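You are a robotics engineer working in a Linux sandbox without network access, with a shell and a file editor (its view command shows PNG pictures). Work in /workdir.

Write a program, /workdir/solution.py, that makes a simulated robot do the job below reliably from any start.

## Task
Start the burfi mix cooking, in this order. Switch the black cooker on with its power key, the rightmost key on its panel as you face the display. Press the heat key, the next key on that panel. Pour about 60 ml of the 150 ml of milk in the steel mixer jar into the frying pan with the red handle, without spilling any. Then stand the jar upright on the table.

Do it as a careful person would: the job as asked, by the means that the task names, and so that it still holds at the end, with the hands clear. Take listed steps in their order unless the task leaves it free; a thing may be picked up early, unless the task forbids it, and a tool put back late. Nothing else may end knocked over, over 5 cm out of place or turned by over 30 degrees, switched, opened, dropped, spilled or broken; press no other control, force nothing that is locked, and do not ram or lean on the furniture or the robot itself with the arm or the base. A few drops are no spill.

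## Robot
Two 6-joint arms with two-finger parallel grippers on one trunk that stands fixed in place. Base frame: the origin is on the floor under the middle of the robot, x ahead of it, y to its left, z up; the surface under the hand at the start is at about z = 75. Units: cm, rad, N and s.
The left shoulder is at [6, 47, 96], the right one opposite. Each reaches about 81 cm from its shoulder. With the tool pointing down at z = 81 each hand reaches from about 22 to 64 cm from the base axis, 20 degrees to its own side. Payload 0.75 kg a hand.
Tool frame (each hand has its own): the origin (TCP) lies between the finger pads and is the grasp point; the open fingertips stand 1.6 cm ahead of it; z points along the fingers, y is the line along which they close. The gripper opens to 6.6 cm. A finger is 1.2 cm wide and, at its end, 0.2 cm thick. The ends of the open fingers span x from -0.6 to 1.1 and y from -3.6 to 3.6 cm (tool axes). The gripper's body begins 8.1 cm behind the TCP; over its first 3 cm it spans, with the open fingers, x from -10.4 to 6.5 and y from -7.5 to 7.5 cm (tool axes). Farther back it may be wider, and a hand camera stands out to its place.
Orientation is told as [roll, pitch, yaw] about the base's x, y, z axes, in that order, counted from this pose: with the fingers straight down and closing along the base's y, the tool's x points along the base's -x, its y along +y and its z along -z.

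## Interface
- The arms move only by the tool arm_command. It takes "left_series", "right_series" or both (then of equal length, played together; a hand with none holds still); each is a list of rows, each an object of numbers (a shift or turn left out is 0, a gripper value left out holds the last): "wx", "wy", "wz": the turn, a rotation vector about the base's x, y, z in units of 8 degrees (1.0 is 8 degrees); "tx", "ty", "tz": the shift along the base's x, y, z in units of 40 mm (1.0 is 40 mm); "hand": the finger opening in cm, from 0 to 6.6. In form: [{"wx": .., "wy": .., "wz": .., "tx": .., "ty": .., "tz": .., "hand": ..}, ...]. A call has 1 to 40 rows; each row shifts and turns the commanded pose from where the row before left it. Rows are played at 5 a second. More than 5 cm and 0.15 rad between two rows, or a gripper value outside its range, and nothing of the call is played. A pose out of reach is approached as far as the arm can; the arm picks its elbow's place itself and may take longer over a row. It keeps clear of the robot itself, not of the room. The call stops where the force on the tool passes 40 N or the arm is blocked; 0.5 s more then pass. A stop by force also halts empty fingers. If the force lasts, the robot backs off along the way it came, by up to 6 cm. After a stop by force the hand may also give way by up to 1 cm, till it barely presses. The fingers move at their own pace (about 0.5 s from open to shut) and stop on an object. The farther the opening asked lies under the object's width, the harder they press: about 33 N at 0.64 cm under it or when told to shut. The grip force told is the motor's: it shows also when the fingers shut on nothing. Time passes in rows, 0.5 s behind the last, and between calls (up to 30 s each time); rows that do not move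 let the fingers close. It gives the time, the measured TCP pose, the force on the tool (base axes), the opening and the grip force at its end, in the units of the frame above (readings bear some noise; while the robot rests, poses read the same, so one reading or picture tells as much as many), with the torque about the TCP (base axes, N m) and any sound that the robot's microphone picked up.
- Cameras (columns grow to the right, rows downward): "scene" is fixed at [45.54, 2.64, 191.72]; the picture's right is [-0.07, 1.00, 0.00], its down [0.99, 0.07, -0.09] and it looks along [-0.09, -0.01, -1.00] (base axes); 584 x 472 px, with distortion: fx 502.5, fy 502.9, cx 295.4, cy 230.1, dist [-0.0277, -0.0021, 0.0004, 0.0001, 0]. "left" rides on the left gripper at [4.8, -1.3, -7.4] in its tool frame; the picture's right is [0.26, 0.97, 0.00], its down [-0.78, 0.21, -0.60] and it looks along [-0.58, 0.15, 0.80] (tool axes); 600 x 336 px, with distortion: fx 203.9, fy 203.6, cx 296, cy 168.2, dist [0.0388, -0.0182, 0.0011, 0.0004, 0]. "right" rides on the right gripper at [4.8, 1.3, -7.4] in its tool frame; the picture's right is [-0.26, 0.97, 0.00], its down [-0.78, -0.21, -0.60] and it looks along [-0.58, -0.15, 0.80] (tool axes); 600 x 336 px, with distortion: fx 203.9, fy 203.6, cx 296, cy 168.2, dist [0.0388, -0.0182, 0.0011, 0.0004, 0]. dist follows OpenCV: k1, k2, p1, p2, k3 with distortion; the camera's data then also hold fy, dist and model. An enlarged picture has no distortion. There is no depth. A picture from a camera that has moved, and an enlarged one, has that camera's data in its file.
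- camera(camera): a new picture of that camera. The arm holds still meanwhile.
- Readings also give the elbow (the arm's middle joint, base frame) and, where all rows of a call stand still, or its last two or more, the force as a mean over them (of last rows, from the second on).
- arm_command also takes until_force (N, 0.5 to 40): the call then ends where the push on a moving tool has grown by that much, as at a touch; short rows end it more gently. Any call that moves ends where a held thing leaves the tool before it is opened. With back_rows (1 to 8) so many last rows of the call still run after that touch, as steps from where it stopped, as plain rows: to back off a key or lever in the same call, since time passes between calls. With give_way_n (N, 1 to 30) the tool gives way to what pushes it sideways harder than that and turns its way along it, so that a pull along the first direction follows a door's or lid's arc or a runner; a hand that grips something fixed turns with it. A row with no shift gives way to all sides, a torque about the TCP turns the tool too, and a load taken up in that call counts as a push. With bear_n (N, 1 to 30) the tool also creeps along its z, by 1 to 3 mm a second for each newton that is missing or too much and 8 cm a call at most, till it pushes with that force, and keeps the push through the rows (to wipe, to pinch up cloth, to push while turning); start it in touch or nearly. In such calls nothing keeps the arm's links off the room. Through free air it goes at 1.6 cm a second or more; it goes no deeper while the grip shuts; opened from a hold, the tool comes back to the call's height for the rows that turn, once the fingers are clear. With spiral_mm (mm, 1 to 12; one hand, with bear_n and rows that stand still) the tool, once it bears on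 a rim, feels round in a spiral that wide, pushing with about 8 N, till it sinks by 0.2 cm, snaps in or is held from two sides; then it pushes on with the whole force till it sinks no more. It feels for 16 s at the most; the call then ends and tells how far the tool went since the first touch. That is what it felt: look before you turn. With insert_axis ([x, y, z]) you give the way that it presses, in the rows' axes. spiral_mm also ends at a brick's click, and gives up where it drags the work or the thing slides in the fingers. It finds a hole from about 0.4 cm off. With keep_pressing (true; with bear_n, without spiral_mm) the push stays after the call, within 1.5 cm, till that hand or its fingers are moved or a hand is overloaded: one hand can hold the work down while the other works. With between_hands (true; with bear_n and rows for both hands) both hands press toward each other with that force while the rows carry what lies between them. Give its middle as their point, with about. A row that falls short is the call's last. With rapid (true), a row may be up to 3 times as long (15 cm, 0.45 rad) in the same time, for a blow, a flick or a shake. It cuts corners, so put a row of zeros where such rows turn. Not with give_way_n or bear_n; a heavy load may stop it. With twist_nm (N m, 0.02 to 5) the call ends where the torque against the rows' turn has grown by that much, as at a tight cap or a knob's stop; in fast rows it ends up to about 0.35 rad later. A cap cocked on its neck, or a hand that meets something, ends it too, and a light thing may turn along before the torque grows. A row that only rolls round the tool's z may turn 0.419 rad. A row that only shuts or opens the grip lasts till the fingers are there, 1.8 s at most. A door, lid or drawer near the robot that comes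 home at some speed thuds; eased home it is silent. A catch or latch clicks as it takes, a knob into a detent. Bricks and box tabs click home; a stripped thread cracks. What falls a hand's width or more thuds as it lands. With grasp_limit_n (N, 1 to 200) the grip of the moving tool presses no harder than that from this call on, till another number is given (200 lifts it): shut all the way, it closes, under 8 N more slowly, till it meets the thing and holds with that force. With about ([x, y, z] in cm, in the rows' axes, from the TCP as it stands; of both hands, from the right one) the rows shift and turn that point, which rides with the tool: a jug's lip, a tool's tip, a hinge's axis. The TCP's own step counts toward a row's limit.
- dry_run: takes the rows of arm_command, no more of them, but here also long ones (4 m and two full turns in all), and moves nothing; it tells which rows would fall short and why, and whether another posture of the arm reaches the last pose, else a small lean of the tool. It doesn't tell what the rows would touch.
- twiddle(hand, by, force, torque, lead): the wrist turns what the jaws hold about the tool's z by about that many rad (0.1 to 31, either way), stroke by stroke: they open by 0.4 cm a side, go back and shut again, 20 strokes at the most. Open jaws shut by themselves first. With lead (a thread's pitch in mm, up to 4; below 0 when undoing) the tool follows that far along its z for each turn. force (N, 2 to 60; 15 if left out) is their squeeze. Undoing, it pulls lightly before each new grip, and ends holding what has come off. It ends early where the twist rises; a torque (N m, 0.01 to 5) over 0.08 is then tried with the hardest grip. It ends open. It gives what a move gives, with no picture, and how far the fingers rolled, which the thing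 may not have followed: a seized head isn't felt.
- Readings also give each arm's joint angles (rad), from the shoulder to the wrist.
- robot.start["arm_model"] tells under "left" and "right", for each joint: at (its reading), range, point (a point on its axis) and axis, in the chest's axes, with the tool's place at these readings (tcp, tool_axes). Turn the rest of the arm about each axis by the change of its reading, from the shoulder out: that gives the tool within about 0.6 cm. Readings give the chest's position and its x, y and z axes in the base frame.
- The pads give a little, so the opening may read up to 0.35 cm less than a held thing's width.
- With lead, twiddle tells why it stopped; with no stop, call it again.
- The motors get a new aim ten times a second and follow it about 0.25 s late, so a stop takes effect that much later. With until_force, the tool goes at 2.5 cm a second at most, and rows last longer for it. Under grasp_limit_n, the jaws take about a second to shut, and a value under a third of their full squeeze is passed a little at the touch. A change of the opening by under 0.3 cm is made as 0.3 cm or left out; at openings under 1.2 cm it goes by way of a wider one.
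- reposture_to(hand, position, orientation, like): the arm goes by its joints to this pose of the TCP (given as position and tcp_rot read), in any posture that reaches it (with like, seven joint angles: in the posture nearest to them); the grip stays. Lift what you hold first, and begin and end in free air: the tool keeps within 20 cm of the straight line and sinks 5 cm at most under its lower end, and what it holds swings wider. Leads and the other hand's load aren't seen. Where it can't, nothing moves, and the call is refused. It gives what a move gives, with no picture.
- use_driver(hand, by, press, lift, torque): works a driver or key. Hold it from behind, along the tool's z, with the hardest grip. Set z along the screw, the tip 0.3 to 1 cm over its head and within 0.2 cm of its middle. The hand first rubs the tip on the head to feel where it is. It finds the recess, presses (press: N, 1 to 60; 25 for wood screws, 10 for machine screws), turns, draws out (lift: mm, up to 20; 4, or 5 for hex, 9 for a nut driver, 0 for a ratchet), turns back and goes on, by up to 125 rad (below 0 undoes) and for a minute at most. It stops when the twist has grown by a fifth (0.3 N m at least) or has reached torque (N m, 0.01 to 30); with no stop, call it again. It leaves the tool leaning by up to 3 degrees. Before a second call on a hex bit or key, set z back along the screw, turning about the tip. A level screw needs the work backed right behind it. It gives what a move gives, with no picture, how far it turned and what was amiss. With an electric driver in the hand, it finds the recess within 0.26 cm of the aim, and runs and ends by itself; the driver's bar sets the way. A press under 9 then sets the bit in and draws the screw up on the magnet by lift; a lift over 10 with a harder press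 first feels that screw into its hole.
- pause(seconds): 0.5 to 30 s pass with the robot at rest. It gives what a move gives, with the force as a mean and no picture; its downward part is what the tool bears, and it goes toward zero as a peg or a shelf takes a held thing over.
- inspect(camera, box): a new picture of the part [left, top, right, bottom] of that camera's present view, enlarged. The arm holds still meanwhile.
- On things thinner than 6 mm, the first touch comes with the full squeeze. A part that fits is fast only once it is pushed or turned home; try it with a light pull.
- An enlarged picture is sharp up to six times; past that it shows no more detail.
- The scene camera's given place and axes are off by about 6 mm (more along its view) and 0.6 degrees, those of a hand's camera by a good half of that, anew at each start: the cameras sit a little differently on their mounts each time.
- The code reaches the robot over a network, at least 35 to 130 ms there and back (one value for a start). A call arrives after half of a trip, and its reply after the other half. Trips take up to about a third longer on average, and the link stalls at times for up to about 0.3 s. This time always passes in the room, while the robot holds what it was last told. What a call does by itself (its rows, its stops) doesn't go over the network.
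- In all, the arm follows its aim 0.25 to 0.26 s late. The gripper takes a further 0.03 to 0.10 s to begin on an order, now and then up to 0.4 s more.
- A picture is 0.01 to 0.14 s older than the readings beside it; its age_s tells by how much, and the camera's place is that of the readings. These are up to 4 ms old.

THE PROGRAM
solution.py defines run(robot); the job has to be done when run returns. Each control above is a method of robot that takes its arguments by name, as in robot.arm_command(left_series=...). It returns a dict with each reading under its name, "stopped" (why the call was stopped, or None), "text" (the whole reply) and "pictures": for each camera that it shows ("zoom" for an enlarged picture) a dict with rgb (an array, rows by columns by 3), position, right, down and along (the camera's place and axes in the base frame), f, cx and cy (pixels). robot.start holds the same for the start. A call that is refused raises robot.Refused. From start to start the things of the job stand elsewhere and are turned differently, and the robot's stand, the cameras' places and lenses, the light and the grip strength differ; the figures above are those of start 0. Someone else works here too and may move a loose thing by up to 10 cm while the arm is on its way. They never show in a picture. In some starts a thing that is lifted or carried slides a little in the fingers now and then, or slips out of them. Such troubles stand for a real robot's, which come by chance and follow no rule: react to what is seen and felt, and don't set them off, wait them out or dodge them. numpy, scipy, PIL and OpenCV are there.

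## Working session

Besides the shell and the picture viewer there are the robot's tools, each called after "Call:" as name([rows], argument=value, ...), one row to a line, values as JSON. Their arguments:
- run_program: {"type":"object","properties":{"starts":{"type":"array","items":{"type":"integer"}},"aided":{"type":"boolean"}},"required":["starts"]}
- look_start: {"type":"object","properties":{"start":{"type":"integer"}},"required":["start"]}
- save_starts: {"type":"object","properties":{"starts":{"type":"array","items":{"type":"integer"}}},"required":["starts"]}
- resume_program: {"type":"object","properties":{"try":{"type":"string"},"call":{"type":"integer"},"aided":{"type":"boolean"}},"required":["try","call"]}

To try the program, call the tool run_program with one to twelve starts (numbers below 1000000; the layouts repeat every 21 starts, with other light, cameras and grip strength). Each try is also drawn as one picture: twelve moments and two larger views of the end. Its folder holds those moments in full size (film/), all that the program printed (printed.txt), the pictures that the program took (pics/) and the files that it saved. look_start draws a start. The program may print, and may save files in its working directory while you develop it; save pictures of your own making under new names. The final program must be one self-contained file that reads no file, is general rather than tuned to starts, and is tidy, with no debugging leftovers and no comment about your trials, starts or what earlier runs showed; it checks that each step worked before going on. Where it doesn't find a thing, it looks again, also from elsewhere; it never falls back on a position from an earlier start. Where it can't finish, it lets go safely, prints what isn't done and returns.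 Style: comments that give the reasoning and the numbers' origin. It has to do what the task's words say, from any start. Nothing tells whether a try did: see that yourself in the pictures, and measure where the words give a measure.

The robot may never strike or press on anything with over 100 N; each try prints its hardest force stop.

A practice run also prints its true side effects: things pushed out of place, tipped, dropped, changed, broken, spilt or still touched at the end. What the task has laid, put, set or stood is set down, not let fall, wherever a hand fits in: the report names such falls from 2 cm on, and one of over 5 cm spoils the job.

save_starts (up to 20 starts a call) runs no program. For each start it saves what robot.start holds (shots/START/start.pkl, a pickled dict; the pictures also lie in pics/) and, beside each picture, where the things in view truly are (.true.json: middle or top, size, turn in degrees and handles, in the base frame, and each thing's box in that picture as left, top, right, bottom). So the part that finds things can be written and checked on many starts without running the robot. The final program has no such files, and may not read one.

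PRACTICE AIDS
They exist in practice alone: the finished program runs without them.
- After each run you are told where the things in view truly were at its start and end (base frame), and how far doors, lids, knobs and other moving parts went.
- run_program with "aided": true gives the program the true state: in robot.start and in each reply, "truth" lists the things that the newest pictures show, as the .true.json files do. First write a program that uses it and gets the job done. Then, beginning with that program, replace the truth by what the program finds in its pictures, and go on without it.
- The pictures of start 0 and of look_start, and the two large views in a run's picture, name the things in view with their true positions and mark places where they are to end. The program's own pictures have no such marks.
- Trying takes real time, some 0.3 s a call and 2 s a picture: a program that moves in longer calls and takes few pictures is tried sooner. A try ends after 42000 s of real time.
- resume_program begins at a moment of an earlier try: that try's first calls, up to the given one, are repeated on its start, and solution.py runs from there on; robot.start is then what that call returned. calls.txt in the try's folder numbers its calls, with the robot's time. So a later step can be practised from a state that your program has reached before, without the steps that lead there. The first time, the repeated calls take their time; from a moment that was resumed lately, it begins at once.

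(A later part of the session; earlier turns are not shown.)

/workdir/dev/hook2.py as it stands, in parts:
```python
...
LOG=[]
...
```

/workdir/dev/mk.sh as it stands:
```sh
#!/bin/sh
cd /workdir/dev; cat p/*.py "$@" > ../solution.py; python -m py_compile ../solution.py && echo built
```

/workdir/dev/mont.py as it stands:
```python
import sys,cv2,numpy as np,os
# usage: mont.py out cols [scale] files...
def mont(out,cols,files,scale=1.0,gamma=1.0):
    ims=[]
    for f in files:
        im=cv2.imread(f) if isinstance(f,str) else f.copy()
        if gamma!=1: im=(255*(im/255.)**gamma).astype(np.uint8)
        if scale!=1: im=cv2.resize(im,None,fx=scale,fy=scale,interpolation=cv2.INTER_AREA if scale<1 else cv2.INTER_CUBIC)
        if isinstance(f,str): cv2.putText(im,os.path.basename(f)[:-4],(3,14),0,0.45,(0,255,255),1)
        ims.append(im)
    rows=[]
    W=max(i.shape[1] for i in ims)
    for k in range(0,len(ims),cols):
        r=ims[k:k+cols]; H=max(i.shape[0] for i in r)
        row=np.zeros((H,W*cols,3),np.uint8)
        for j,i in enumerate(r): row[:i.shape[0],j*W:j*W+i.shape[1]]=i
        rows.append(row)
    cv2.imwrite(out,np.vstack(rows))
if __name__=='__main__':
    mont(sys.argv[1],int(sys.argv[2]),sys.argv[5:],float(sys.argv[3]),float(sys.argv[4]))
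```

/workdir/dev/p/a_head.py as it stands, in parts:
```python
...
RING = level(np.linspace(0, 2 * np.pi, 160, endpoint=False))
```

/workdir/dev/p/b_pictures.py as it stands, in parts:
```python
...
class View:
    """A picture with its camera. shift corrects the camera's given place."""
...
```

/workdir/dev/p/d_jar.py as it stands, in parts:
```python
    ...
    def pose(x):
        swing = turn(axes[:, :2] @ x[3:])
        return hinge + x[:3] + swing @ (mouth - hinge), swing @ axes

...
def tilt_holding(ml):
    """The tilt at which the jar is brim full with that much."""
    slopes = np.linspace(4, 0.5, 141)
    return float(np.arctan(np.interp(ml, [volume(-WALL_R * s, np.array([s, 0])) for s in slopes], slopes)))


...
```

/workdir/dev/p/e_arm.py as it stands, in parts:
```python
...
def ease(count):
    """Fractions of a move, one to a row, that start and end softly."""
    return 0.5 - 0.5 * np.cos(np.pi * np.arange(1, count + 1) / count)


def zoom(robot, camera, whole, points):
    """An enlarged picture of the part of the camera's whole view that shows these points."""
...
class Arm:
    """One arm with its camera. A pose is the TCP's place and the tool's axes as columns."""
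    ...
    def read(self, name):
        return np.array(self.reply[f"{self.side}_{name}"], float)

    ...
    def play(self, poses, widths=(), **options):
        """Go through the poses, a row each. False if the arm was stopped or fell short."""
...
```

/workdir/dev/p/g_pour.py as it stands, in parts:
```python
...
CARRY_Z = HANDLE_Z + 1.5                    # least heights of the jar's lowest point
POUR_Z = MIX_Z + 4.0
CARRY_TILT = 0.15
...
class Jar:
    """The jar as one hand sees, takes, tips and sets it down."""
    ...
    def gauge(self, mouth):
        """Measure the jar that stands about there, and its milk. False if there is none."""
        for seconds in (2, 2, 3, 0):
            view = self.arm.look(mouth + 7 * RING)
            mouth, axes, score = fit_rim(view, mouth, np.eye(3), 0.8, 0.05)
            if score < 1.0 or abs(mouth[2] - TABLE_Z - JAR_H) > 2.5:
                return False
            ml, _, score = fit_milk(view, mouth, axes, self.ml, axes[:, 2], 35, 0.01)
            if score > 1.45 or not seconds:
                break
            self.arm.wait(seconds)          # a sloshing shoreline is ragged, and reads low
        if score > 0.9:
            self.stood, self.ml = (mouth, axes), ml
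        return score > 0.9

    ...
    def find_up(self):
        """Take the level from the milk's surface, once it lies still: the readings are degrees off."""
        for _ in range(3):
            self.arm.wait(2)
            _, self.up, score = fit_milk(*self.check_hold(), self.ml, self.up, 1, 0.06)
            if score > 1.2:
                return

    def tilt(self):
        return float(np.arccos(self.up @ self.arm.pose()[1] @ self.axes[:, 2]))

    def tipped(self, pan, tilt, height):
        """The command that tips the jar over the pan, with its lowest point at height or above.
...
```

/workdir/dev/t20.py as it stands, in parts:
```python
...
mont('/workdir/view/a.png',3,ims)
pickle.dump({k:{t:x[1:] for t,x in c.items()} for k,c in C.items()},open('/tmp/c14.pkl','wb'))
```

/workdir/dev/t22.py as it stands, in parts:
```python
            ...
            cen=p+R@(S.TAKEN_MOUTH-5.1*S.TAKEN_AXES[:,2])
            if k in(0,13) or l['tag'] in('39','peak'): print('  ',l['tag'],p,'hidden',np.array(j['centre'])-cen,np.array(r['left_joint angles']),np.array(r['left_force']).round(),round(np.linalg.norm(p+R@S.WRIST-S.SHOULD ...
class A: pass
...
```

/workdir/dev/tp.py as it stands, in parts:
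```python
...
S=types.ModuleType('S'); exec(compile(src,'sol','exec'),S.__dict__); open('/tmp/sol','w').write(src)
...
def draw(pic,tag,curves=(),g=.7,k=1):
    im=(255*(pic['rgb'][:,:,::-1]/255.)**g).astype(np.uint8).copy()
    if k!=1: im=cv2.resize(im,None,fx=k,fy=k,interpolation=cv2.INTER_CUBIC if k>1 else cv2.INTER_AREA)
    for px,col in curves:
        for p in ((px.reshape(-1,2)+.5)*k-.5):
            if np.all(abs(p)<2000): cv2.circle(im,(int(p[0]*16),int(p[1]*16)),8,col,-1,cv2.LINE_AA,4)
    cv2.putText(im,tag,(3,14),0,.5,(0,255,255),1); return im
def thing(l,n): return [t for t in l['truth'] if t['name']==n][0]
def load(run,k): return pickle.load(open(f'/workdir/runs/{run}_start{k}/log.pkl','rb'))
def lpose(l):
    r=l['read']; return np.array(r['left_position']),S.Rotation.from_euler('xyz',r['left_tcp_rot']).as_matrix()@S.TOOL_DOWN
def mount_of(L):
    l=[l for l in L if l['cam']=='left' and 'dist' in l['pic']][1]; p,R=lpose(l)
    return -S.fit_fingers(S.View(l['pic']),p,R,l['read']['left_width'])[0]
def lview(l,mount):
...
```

View /workdir/runs/016_start5/film.png

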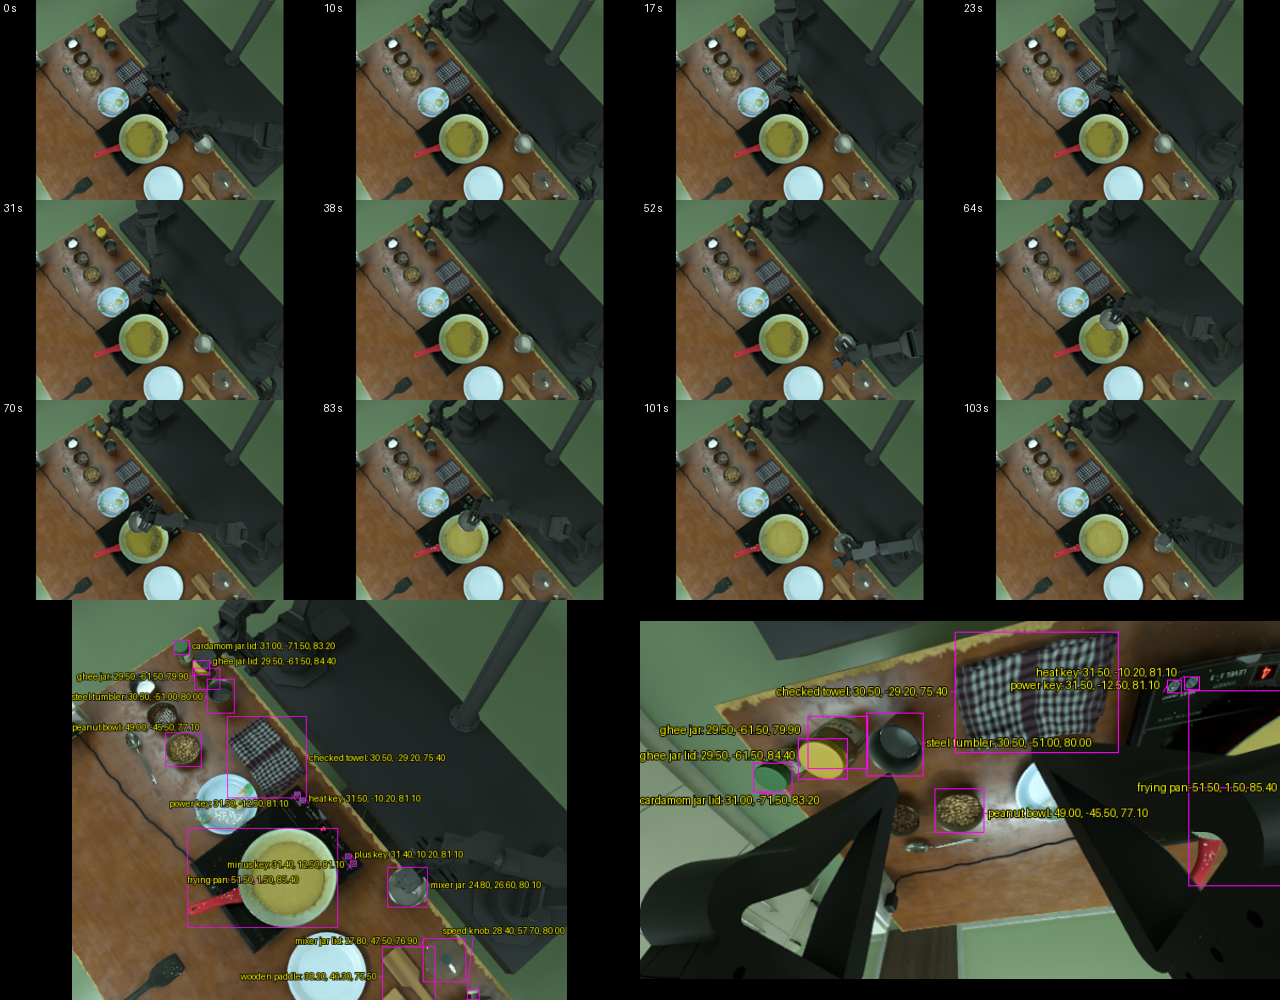

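View /workdir/view/a.png

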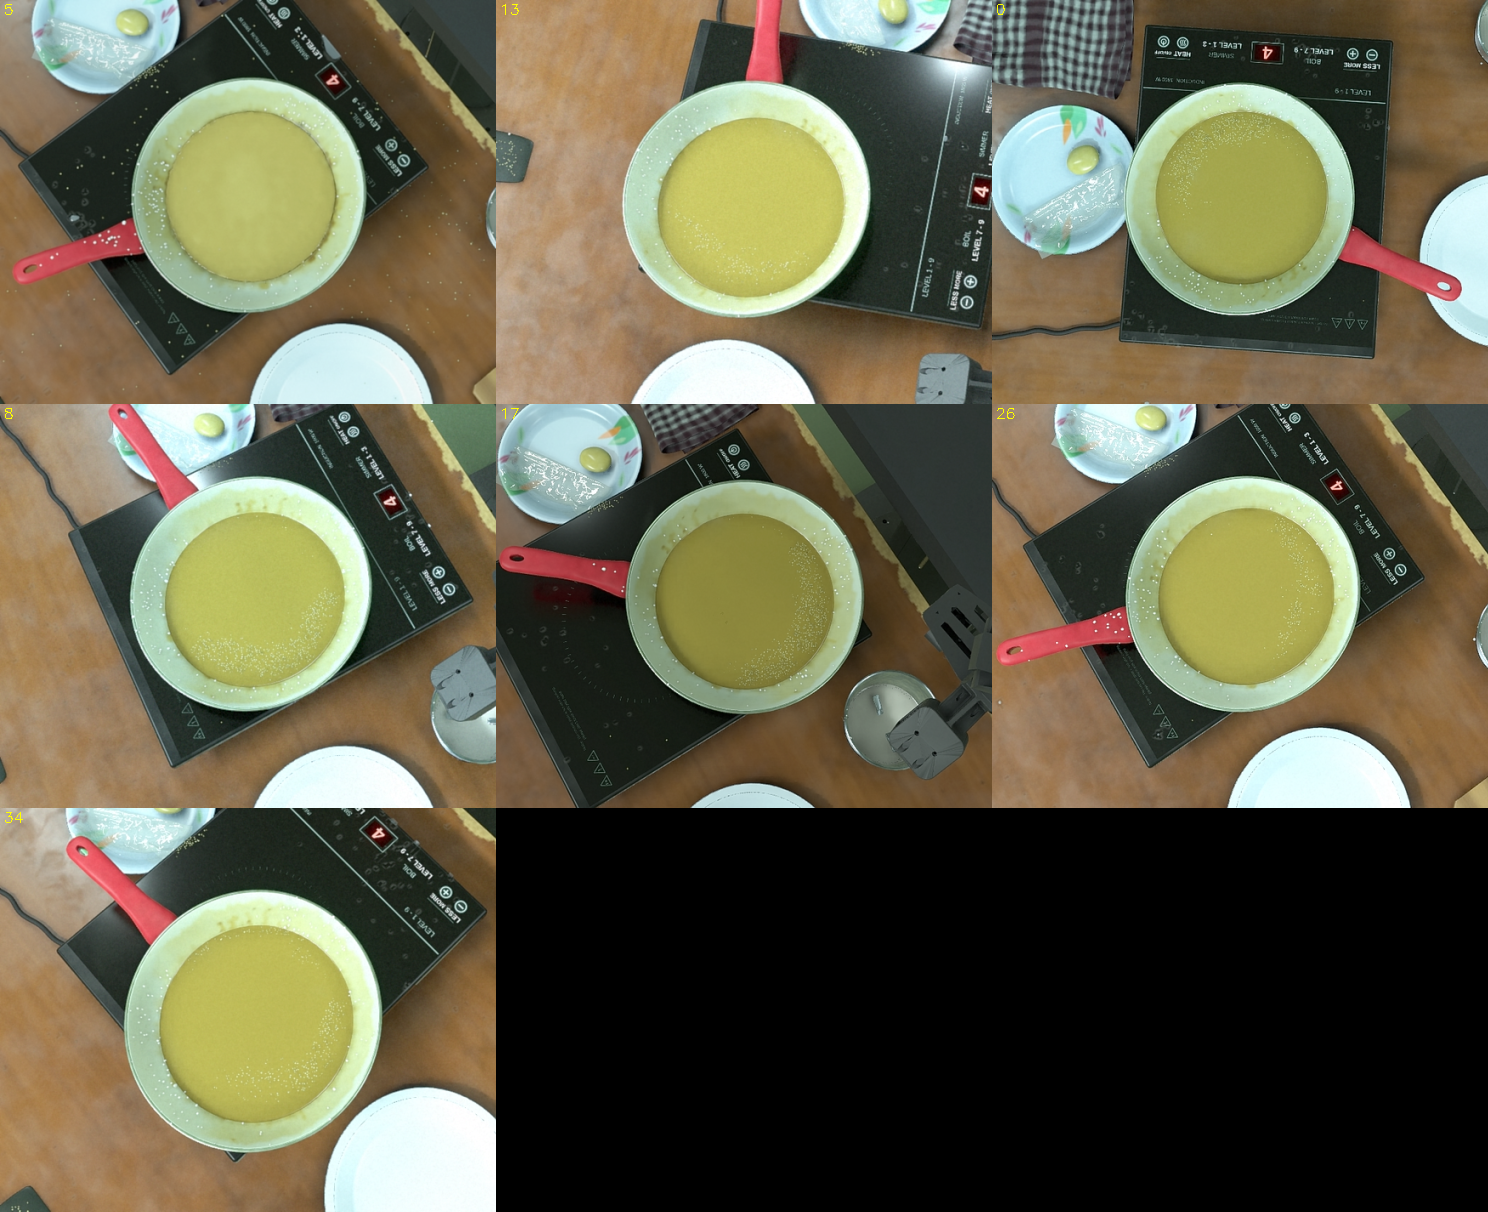

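```bash
cd /workdir/dev && ls ../runs | tr '\n' ' '; ls ../runs/016_start5 ../runs/016_start5/film; cat ../runs/016_start5/calls.txt | sed -n 48,80p | cut -c1-220; cat > t24.py <<'E'
from tp import *
run=sys.argv[1]; ims=[]
for k in map(int,sys.argv[2:]):
    L=load(run,k)
    for l in L:
        if l['tag'] in('peak','pour.find_up.check_hold','stand.check_hold'): ims.append(draw(l['pic'],f"{k} {l['tag']}",g=.8,k=1))
mont('/workdir/view/a.png',3,ims)
E
python t24.py 016 5 26 13
```

```text
003_start0 004_start0 005_start0 006_start1 007_start1 008_start1 009_start0 009_start10 009_start13 009_start14 009_start17 009_start19 009_start2 009_start9 010_start0 010_start9 011_start0 011_start1 011_start2 011_start3 011_start5 011_start9 012_start0 012_start10 013_start0 013_start17 013_start19 013_start3 013_start8 013_start9 014_start0 014_start1 014_start10 014_start11 014_start13 014_start2 014_start4 014_start5 014_start6 014_start7 014_start8 014_start9 015_start0 015_start10 015_start13 015_start17 015_start4 015_start5 015_start7 015_start8 016_start0 016_start10 016_start13 016_start17 016_start26 016_start34 016_start5 016_start8 ../runs/016_start5:
calls.txt
film
film.png
log.pkl
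pics
printed.txt
solution.py

../runs/016_start5/film:
00_0s.png
01_10s.png
02_17s.png
03_23s.png
04_31s.png
05_38s.png
06_52s.png
07_64s.png
08_70s.png
09_83s.png
10_101s.png
11_103s.png
48 47.4 s arm_command
49 52.1 s arm_command
50 56.7 s arm_command
51 56.7 s inspect
52 56.9 s camera
53 64.5 s arm_command
54 64.5 s camera
55 66.3 s arm_command
56 68.9 s pause
57 68.9 s inspect
58 70.0 s arm_command
59 74.2 s arm_command
60 77.5 s arm_command
61 77.6 s camera
62 82.6 s arm_command
63 83.5 s arm_command
64 88.7 s arm_command
65 88.7 s inspect
66 91.6 s arm_command
67 93.1 s arm_command
68 93.9 s arm_command
69 94.6 s arm_command
70 95.3 s arm_command
71 96.1 s arm_command
72 98.5 s arm_command
73 100.6 s arm_command
74 102.2 s arm_command
75 102.2 s camera
76 102.3 s inspect
77 102.5 s camera
78 102.5 s inspect
```

View /workdir/view/a.png

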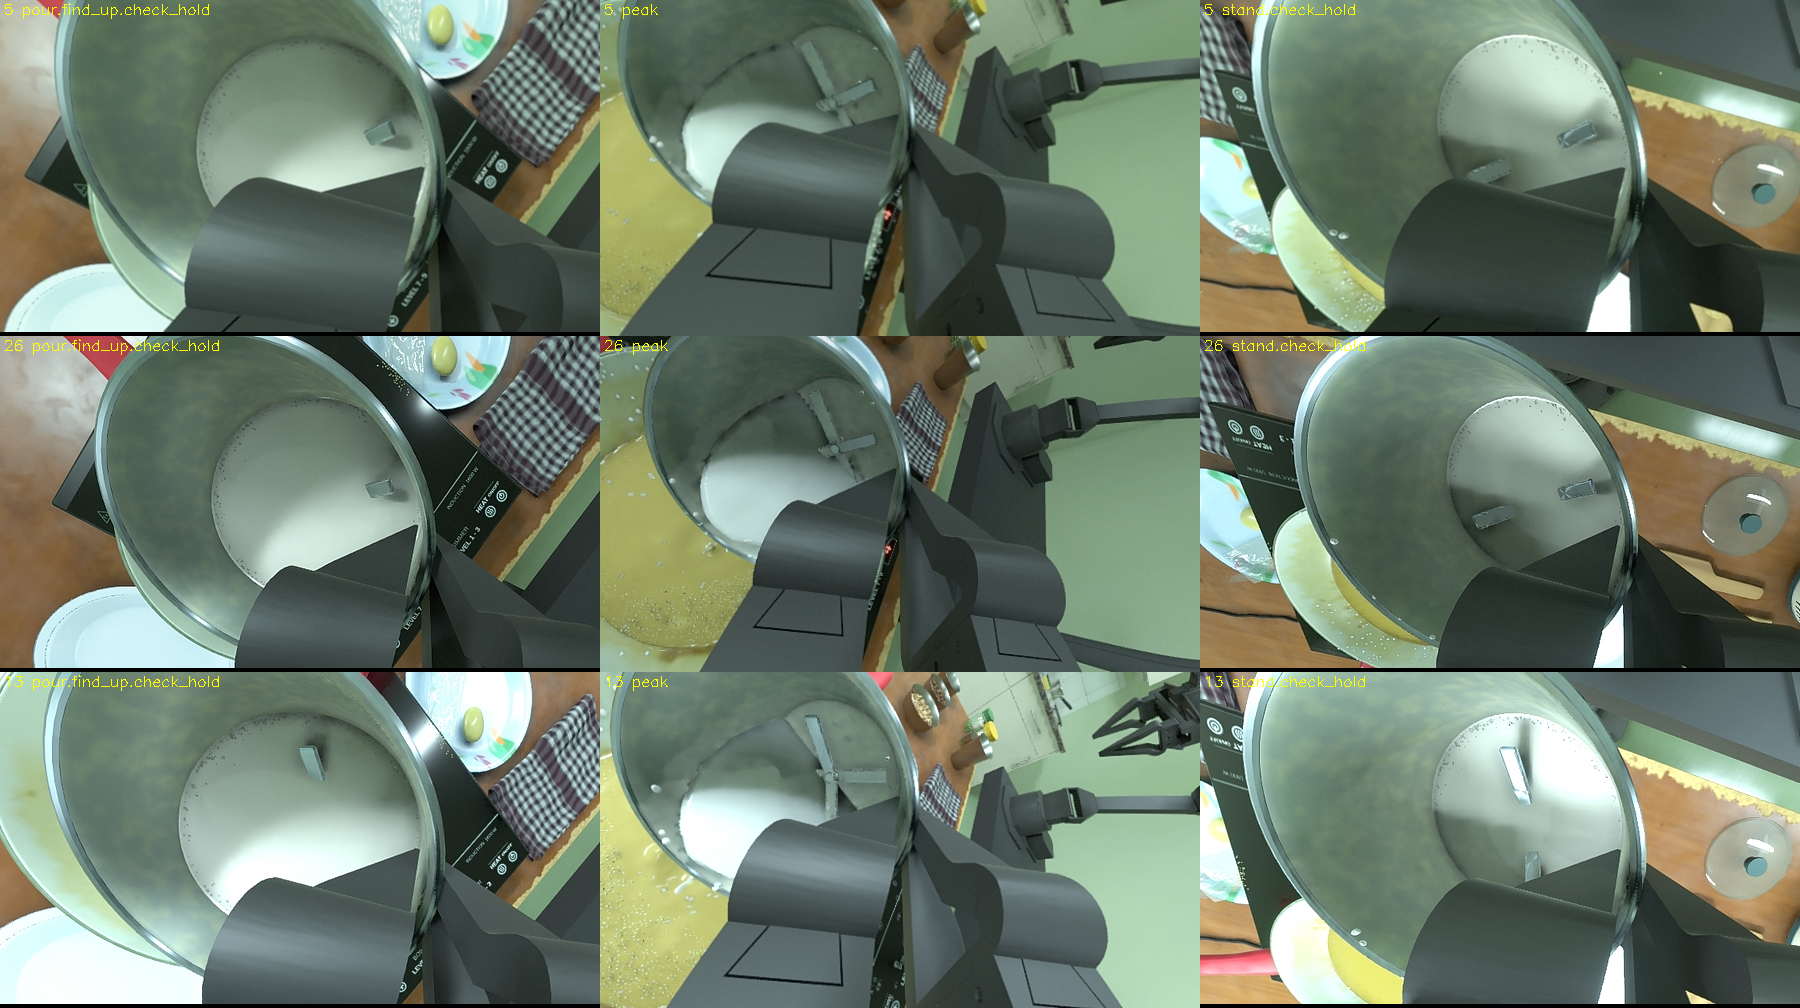

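```bash
cd /workdir/dev && python - <<'E'
import cv2,glob,numpy as np
from mont import mont
ims=[]
for k in (5,26):
    fs=sorted(glob.glob(f'/workdir/runs/016_start{k}/film/*.png'))
    for f in fs[8:]:
        im=cv2.imread(f); h,w=im.shape[:2]
        c=im[int(h*.42):int(h*.98),int(w*.18):int(w*.72)]
        c=cv2.resize(c,(480,400),interpolation=cv2.INTER_CUBIC); c=(255*(c/255.)**.7).astype(np.uint8); cv2.putText(c,f"{k} {f.split('/')[-1]} {w}x{h}",(3,14),0,.5,(0,255,255),1); ims.append(c)
mont('/workdir/view/a.png',4,ims)
E
cat x4.py | head -70
```

```text
def go(r):
    k=layout(r)
    left,right=Arm(r,'left'),Arm(r,'right')
    for a in(left,right): a.park()
    left.find_fingers()
    pan=find_pan(overhead(r))[0]
    if k==4: pan=np.array([40,21,PAN_Z])
    J=Jar(r,left); r.tag='jar'
    def info(t):
        j=r.truth['mixer jar']; say(t,DBG['gauge'][0],DBG['gauge'][2],DBG['gauge'][3],'T',j['tilt'])
    J.take(); say('ml0',J.ml)
    r.tag='8'; J.carry(*J.tipped(pan,.15,CARRY_Z+1.5)); left.look(); J.check_hold(.04)
    r.tag='26'; J.carry(*J.tipped(pan,GAUGE_TILT,POUR_Z+2),8); left.grip(*[0]*5); left.look(); ml,J.up,q=J.gauge(1,.06); info('26')
    r.tag='39'; J.carry(*J.tipped(pan,BRIM_TILT,POUR_Z),5); left.grip(*[0]*5); left.look(); ml,J.up,q=J.gauge(1,.04); info('39')
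    def at_peak():
        r.tag='peak'; left.look(); p,R=left.pose(); left.look(p+(J.mouth+6.5*RING@J.axes.T)@R.T); DBG['T']=r.truth['mixer jar']['tilt']
    DBG['at peak']=at_peak
    peak=tilt_holding(J.ml-60-12)
    J.tip(pan,peak,np.radians(10),2); say('aim',np.degrees(peak),DBG['peak'],'T',DBG['T'])
    J.ml-=60; r.tag='after'; left.look()
    r.tag='up'; J.carry(*J.tipped(pan,.15,CARRY_Z+1.5)); J.check_hold(.06)
    r.tag='back'; J.stand()
    r.tag='end'; say('ml',J.inspect(J.stood_at),DBG['inspect'][3]); overhead(r,pan+22*RING)
```

View /workdir/view/a.png

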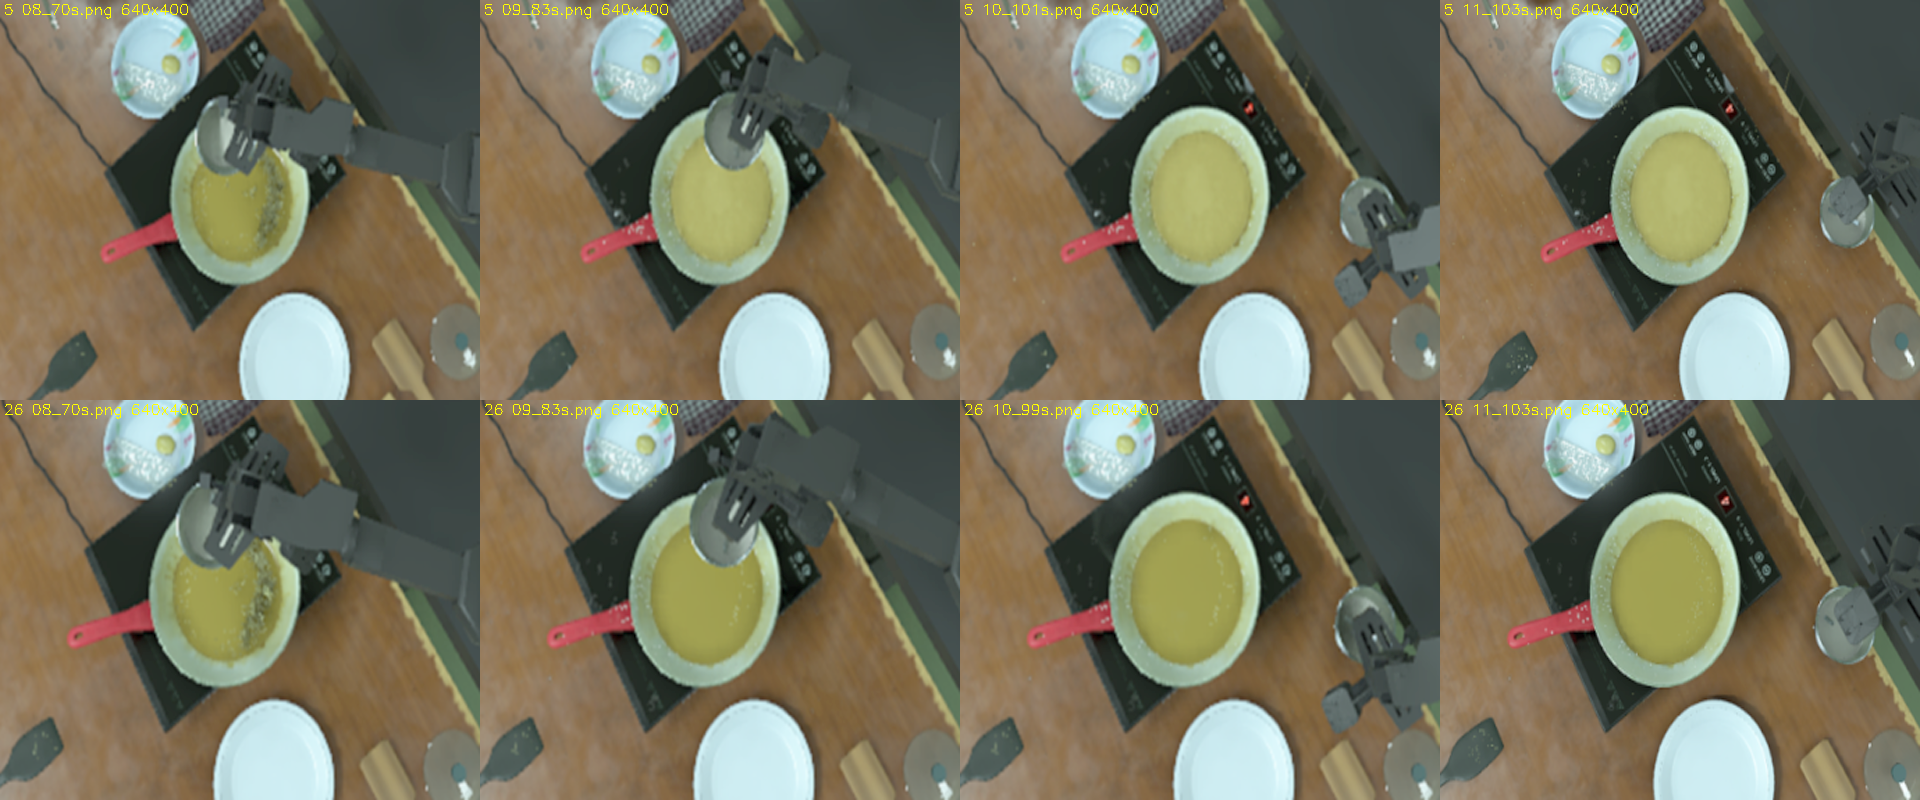

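```bash
cd /workdir/runs && for d in 014_* 015_* 016_*; do echo $d $(stat -c '%y' $d/solution.py $d/log.pkl $d/film.png | cut -c12-19 | tr '\n' ' ') $(ls $d/pics | wc -l); done; ls -l --time-style=full-iso 016_start5/pics | tail -12; cd ../dev; python - <<'E'
from tp import *
ims=[]
for k in (5,26,13,34,0,8,17):
    L=load('016',k)
    l=[l for l in L if l['tag']=='peak'][0]
    r=l['read']; print(k,r['left_position'],r['left_force'],r['left_width'],r['left_grip_force'],r['left_joint angles'], thing(l,'mixer jar'))
    im=draw(l['pic'],str(k),g=.8)[60:,:200]; im=cv2.resize(im,None,fx=2.2,fy=2.2,interpolation=cv2.INTER_CUBIC); cv2.putText(im,str(k),(3,14),0,.5,(0,0,255),1); ims.append(im)
mont('/workdir/view/a.png',4,ims)
print([t for t in l['truth'] if 'pan' in t['name']])
E
```

```text
014_start0 22:20:43 23:10:51 00:00:00 52
014_start1 22:20:20 22:52:44 00:00:00 52
014_start10 22:20:42 23:05:07 00:00:00 52
014_start11 22:20:22 22:56:55 00:00:00 52
014_start13 22:20:44 23:04:43 00:00:00 52
014_start2 22:20:22 22:42:33 00:00:00 52
014_start4 22:20:04 22:37:17 00:00:00 52
014_start5 22:20:03 23:01:17 00:00:00 52
014_start6 22:20:03 22:45:48 00:00:00 52
014_start7 22:20:22 23:17:24 00:00:00 52
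014_start8 22:20:04 23:17:26 00:00:00 52
014_start9 22:20:42 22:56:30 00:00:00 52
015_start0 00:22:33 00:50:28 00:00:00 54
015_start10 00:22:33 00:57:20 00:00:00 54
015_start13 00:22:13 00:54:09 00:00:00 54
015_start17 00:22:13 00:45:36 00:00:00 54
015_start4 00:22:32 00:59:56 00:00:00 54
015_start5 00:22:12 00:49:13 00:00:00 54
015_start7 00:22:33 00:28:41 00:00:00 24
015_start8 00:22:12 00:44:19 00:00:00 54
016_start0 01:33:27 01:55:38 00:00:00 76
016_start10 01:33:15 01:33:29 00:00:00 24
016_start13 01:33:27 01:54:45 00:00:00 76
016_start17 01:33:15 01:56:46 00:00:00 76
016_start26 01:33:27 01:55:20 00:00:00 76
016_start34 01:33:15 01:53:56 00:00:00 76
016_start5 01:33:26 01:58:26 00:00:00 76
016_start8 01:33:15 01:59:22 00:00:00 76
-rw-r--r-- 1 agent agent    276 1970-01-01 00:00:00.000000000 +0000 071_left.json
-rw-r--r-- 1 agent agent 235000 1970-01-01 00:00:00.000000000 +0000 071_left.png
-rw-r--r-- 1 agent agent    197 1970-01-01 00:00:00.000000000 +0000 077_zoom.json
-rw-r--r-- 1 agent agent 250009 1970-01-01 00:00:00.000000000 +0000 077_zoom.png
-rw-r--r-- 1 agent agent    273 1970-01-01 00:00:00.000000000 +0000 089_left.json
-rw-r--r-- 1 agent agent 248195 1970-01-01 00:00:00.000000000 +0000 089_left.png
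-rw-r--r-- 1 agent agent    194 1970-01-01 00:00:00.000000000 +0000 090_zoom.json
-rw-r--r-- 1 agent agent 233614 1970-01-01 00:00:00.000000000 +0000 090_zoom.png
-rw-r--r-- 1 agent agent    272 1970-01-01 00:00:00.000000000 +0000 091_scene.json
-rw-r--r-- 1 agent agent 355085 1970-01-01 00:00:00.000000000 +0000 091_scene.png
-rw-r--r-- 1 agent agent    192 1970-01-01 00:00:00.000000000 +0000 092_zoom.json
-rw-r--r-- 1 agent agent 368810 1970-01-01 00:00:00.000000000 +0000 092_zoom.png
5 [44.38, 3.08, 98.54] [17.6, -13.8, -7.5] 0.35 33.2 [0.59, 0.489, 0.0, 1.51, 1.316, 0.899, 1.977] {'name': 'mixer jar', 'centre': [46.4, 0.2, 93.0], 'size': [10.1, 10.1, 10.2], 'yaw': 139.0, 'tilt': 57, 'foot_top_z': [84.2, 101.7]}
26 [44.62, 3.48, 98.76] [15.0, -10.9, -8.8] 0.36 32.7 [0.579, 0.494, 0.0, 1.482, 1.271, 0.93, 2.016] {'name': 'mixer jar', 'centre': [46.8, 0.4, 93.1], 'size': [10.1, 10.1, 10.2], 'yaw': 136.0, 'tilt': 57, 'foot_top_z': [84.4, 101.9]}
13 [51.78, 3.48, 97.06] [22.2, -14.2, -7.7] 0.28 28.7 [0.522, 0.67, 0.0, 1.229, 1.218, 0.92, 2.066] {'name': 'mixer jar', 'centre': [55.0, 1.1, 92.6], 'size': [10.1, 10.1, 10.2], 'yaw': -172.0, 'tilt': 59, 'foot_top_z': [84.0, 101.2]}
34 [50.82, 3.83, 97.42] [20.0, -13.0, -8.2] 0.29 29.1 [0.529, 0.62, 0.0, 1.304, 1.234, 0.887, 2.033] {'name': 'mixer jar', 'centre': [53.9, 1.4, 92.9], 'size': [10.1, 10.1, 10.2], 'yaw': -173.0, 'tilt': 59, 'foot_top_z': [84.3, 101.5]}
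0 [44.74, -6.38, 101.42] [1.3, 0.4, 2.4] 0.37 32.9 [0.717, 0.744, 0.0, 0.942, 1.075, 1.0, 2.353] {'name': 'mixer jar', 'centre': [46.8, -9.9, 95.6], 'size': [10.1, 10.1, 10.2], 'yaw': 174.0, 'tilt': 56, 'foot_top_z': [87.3, 104.0]}
8 [52.59, 1.5, 98.52] [21.9, -13.1, -2.6] 0.34 26.0 [0.55, 0.712, 0.0, 1.091, 1.133, 0.922, 2.206] {'name': 'mixer jar', 'centre': [55.2, -1.2, 93.4], 'size': [10.1, 10.1, 10.2], 'yaw': 157.0, 'tilt': 56, 'foot_top_z': [85.3, 101.5]}
17 [33.81, -1.78, 97.11] [13.4, -17.1, -7.4] 0.38 32.9 [0.822, 0.405, 0.0, 1.604, 1.136, 0.789, 1.939] {'name': 'mixer jar', 'centre': [38.5, -4.0, 94.5], 'size': [10.1, 10.1, 10.2], 'yaw': 56.0, 'tilt': 59, 'foot_top_z': [86.9, 102.1]}
[{'name': 'frying pan', 'centre': [42.2, -5.4, 85.4], 'size': [36.1, 26.7, 8.3], 'yaw': -68.0, 'tilt': 0, 'foot_top_z': [81.2, 89.5], 'handles': [[56.2, -13.4, 88.2]]}]
```

View /workdir/view/a.png

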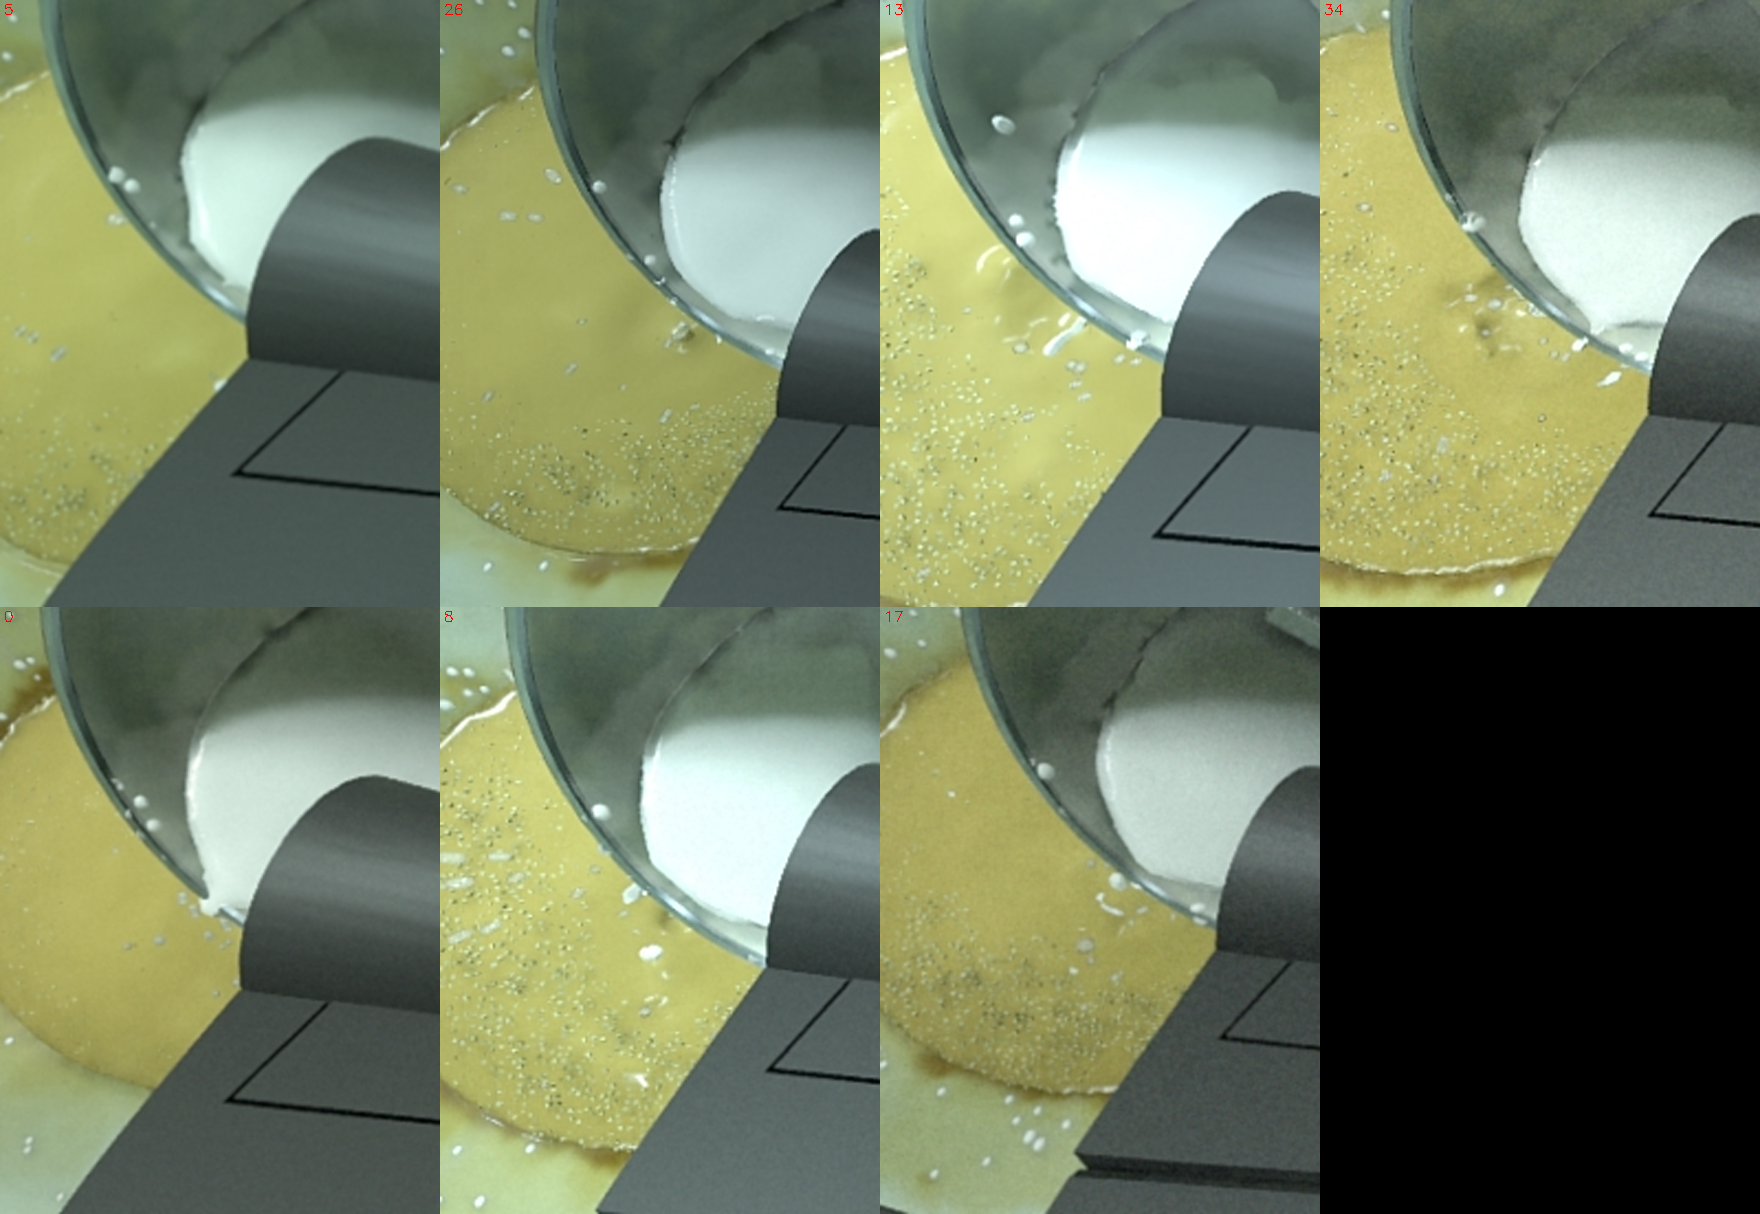

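```bash
cd /workdir/dev && cat > mkres.py <<'E'
# builds dev/res_state.py: Jar state of a logged try at its peak
from tp import *
run,k=sys.argv[1],int(sys.argv[2]); L=load(run,k)
pan=[l['fits'][0][1][0] for l in L if l['tag']=='survey' and l['fits']][0]
stood=[l for l in L if l['tag']=='take.follow'][-1]['fits'][0][1][:2]
l=[l for l in L if l['tag']=='pour.find_up.check_hold'][-1]; p,R=lpose(l)
m,F,_=max([o for n,o in l['fits'] if n=='fit_rim'],key=lambda f:f[2]); up=[o for n,o in l['fits'] if n=='fit_milk'][0][1]
mouth,axes=(m-p)@R,R.T@F
t26=np.arccos(up@F[:,2]); pk=[l for l in L if l['tag']=='peak'][0]
ml=[o for l in L if l['tag']=='locate.gauge' for n,o in l['fits'] if n=='fit_milk'][0][0]
peak=S.tilt_holding(ml-72.5); aim=S.GAUGE_TILT+(peak-np.radians(5)-t26)+(peak-np.radians(pk['tilt']))
print(np.degrees([t26,peak,aim]))
d=dict(pan=pan,stood0=stood[0],stood1=stood[1],mouth=mouth,axes=axes,up=up,aim=np.array(aim))
open('res_state.py','w').write('ST={k:np.array(v) for k,v in '+repr({k:v.tolist() for k,v in d.items()})+'.items()}\n')
E
python mkres.py 016 5
cat > r1.py <<'E'
import pickle
np.set_printoptions(precision=2, suppress=True, linewidth=200)
def run(robot):
    arm=Arm(robot,'left'); J=Jar(arm); J.stood=ST['stood0'],ST['stood1']; J.mouth,J.axes,J.up=ST['mouth'],ST['axes'],ST['up']; pan=ST['pan']; aim=float(ST['aim'])
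    arm.reply=robot.arm_command(left_series=[{}])
    arm.aim=J.tipped(pan,aim,POUR_Z); LOG=[]
    def note(t):
        r=robot.camera(camera='left'); T={x['name']:x for x in r.get('truth',[])}; j=T['mixer jar']
        z=zoom(robot,'scene',WH,pan+20*RING); LOG.append((t,r['pictures']['left'],z))
        print(t,round(arm.reply['time'],1),'lag',arm.pose()[0]-arm.aim[0],'F',arm.read('force'),'tilt',round(np.degrees(J.tilt()),1),'T',j['tilt'],j['centre'],'foot',round(j['centre'][2]-5.1*np.cos(np.radians(j['tilt']))-4.4*np.sin(np.radians(j['tilt'])),1),T.get('frying pan',{}).get('centre'))
    WH=View(robot.camera(camera='scene')['pictures']['scene'])
    note('peak')
    rows=[J.tipped(pan, aim + f * (CARRY_TILT - aim), POUR_Z + min(1, 4 * f) * (CARRY_Z - POUR_Z)) for f in ease(22)]
    for a,b in((0,4),(4,6),(6,8),(8,11),(11,14),(14,22)):
        arm.play(rows[a:b]); note(b)
    pickle.dump(LOG,open('log.pkl','wb'))
E
./mk.sh res_state.py r1.py
```

```text
[21.73 56.78 61.8 ]
built
```

Call:
resume_program(try="016_start5", call=60, aided=true)

```text
start 5: the program ran to its end; ended at 87 s after 23 calls; force stops 0; side effects: spilled 3 ml, and the words allow no drop; mixer jar is still touched; picture: runs/017_start5/film.png
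truly, at the start (base frame, cm): power key middle [31.5, -12.5, 81.1], slid to -0.0 (shut 0.0, open 0.0); heat key middle [31.5, -10.2, 81.1], slid to -0.0 (shut 0.0, open 0.0); mixer jar middle [24.9, 26.8, 80.1], turned 10.0 degrees; frying pan middle [51.5, 1.5, 85.4], turned -48.0 degrees; minus key middle [31.4, 12.5, 81.1], slid to -0.0 (shut 0.0, open 0.0); plus key middle [31.4, 10.2, 81.1], slid to -0.0 (shut 0.0, open 0.0); induction cooker middle [48.2, 0.0, 78.1], turned 90.0 degrees; checked towel middle [30.5, -29.2, 75.4], its own corners [[36.2, -39.8, 75.1], [36.0, -17.4, 75.1], [24.1, -19.0, 76.3], [24.4, -40.9, 75.7]], 34% lying open; ghee lump middle [46.2, -22.2, 76.3]; flowered plate middle [48.7, -24.1, 76.0], turned 90.0 degrees; white plate middle [54.9, 30.5, 76.0], turned 90.0 degrees; polythene sheet middle [52.3, -21.7, 76.4], its own corners [[58.5, -25.9, 77.1], [51.3, -14.4, 77.6], [51.4, -15.7, 77.7], [56.8, -25.8, 79.7]], 44% lying open; wooden paddle middle [38.2, 46.3, 75.5], turned 90.0 degrees; mixer jar lid middle [27.8, 47.5, 76.9], turned 90.0 degrees
truly, at the end (base frame, cm): power key middle [31.5, -12.5, 81.1], slid to -0.0 (shut 0.0, open 0.0); heat key middle [31.5, -10.2, 81.1], slid to -0.0 (shut 0.0, open 0.0); mixer jar middle [41.4, 2.2, 99.2], turned 124.0 degrees; frying pan middle [51.5, 1.5, 85.4], turned -48.0 degrees; grinding rotor middle [41.4, 2.1, 98.0], turned to -0.0 degrees (shut 0.0, open 360.0); plus key middle [31.4, 10.2, 81.1], slid to -0.0 (shut 0.0, open 0.0); minus key middle [31.4, 12.5, 81.1], slid to -0.0 (shut 0.0, open 0.0); induction cooker middle [48.2, 0.0, 78.1], turned 90.0 degrees; steel tumbler middle [30.5, -51.0, 80.0], turned 90.0 degrees; ghee jar lid middle [29.5, -61.5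, 84.4], turned -110.0 degrees; checked towel middle [30.5, -29.2, 75.4], its own corners [[36.2, -39.8, 75.1], [36.0, -17.4, 75.1], [24.1, -19.0, 76.3], [24.4, -40.9, 75.7]], 34% lying open; ghee jar middle [29.5, -61.5, 79.9], turned -110.0 degrees; ghee lump middle [46.2, -22.2, 76.3]; polythene sheet middle [52.3, -21.7, 76.4], its own corners [[58.5, -25.9, 77.1], [51.3, -14.4, 77.6], [51.4, -15.7, 77.7], [56.8, -25.8, 79.7]], 44% lying open; cardamom jar lid middle [31.0, -71.5, 83.2], turned -120.0 degrees; peanut bowl middle [49.0, -45.5, 77.1], turned 90.0 degrees
truly, parts that move: power key slides from 0 (shut) to 0 (open) mm: -0 at the start, -0 to -0 on the way, -0 at the end; heat key slides from 0 (shut) to 0 (open) mm: -0 at the start, -0 to -0 on the way, -0 at the end; minus key slides from 0 (shut) to 0 (open) mm: -0 at the start, -0 to -0 on the way, -0 at the end; plus key slides from 0 (shut) to 0 (open) mm: -0 at the start, -0 to -0 on the way, -0 at the end; speed knob turns from 0 (shut) to 120 (open) degrees: 0 at the start, 0 to 0 on the way, 0 at the end; grinding rotor turns from 0 (shut) to 360 (open) degrees: -0 at the start, -0 to -0 on the way, -0 at the end
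peak 78.3 lag [-0.15 -0.62 -2.82] F [ 17.4 -12.6  -7.3] tilt 56.9 T 57 [46.4, 0.2, 93.0] foot 86.5 [51.5, 1.5, 85.4]
4 79.9 lag [-0.26 -0.37 -3.24] F [  1.4   0.1 -11.9] tilt 53.1 T 53 [46.4, 0.1, 94.1] foot 87.5 [51.5, 1.5, 85.4]
6 81.0 lag [ 0.05 -0.49 -2.85] F [ -2.1   1.9 -10.9] tilt 48.2 T 48 [46.9, -0.4, 96.4] foot 89.7 [51.5, 1.5, 85.4]
8 82.2 lag [-0.08 -0.33 -0.93] F [-15.8  13.3  -9.9] tilt 42.5 T 42 [47.0, -1.0, 100.0] foot 93.3 [51.5, 1.5, 85.4]
11 83.6 lag [-0.23 -0.36 -0.9 ] F [-19.2  18.4 -11.6] tilt 31.4 T 31 [47.0, -2.1, 100.5] foot 93.9 [51.5, 1.5, 85.4]
14 84.9 lag [ 0.02 -0.74 -1.88] F [ 10.1 -11.5   1.1] tilt 20.3 T 20 [44.6, -0.9, 99.7] foot 93.4 [51.5, 1.5, 85.4]
22 87.1 lag [-0.05 -0.76 -2.25] F [ 2.5 -3.7 -7.5] tilt 4.3 T 4 [41.4, 2.2, 99.2] foot 93.8 [51.5, 1.5, 85.4]
```

```bash
cd /workdir/dev; cat > t25.py <<'E'
from tp import *
L=load(sys.argv[1],int(sys.argv[2])); ims=[]
for t,l,z in L: ims.append(draw(z,str(t),g=.75,k=.8))
mont('/workdir/view/a.png',4,ims)
E
python t25.py 017 5
```

```text
(no output)
```

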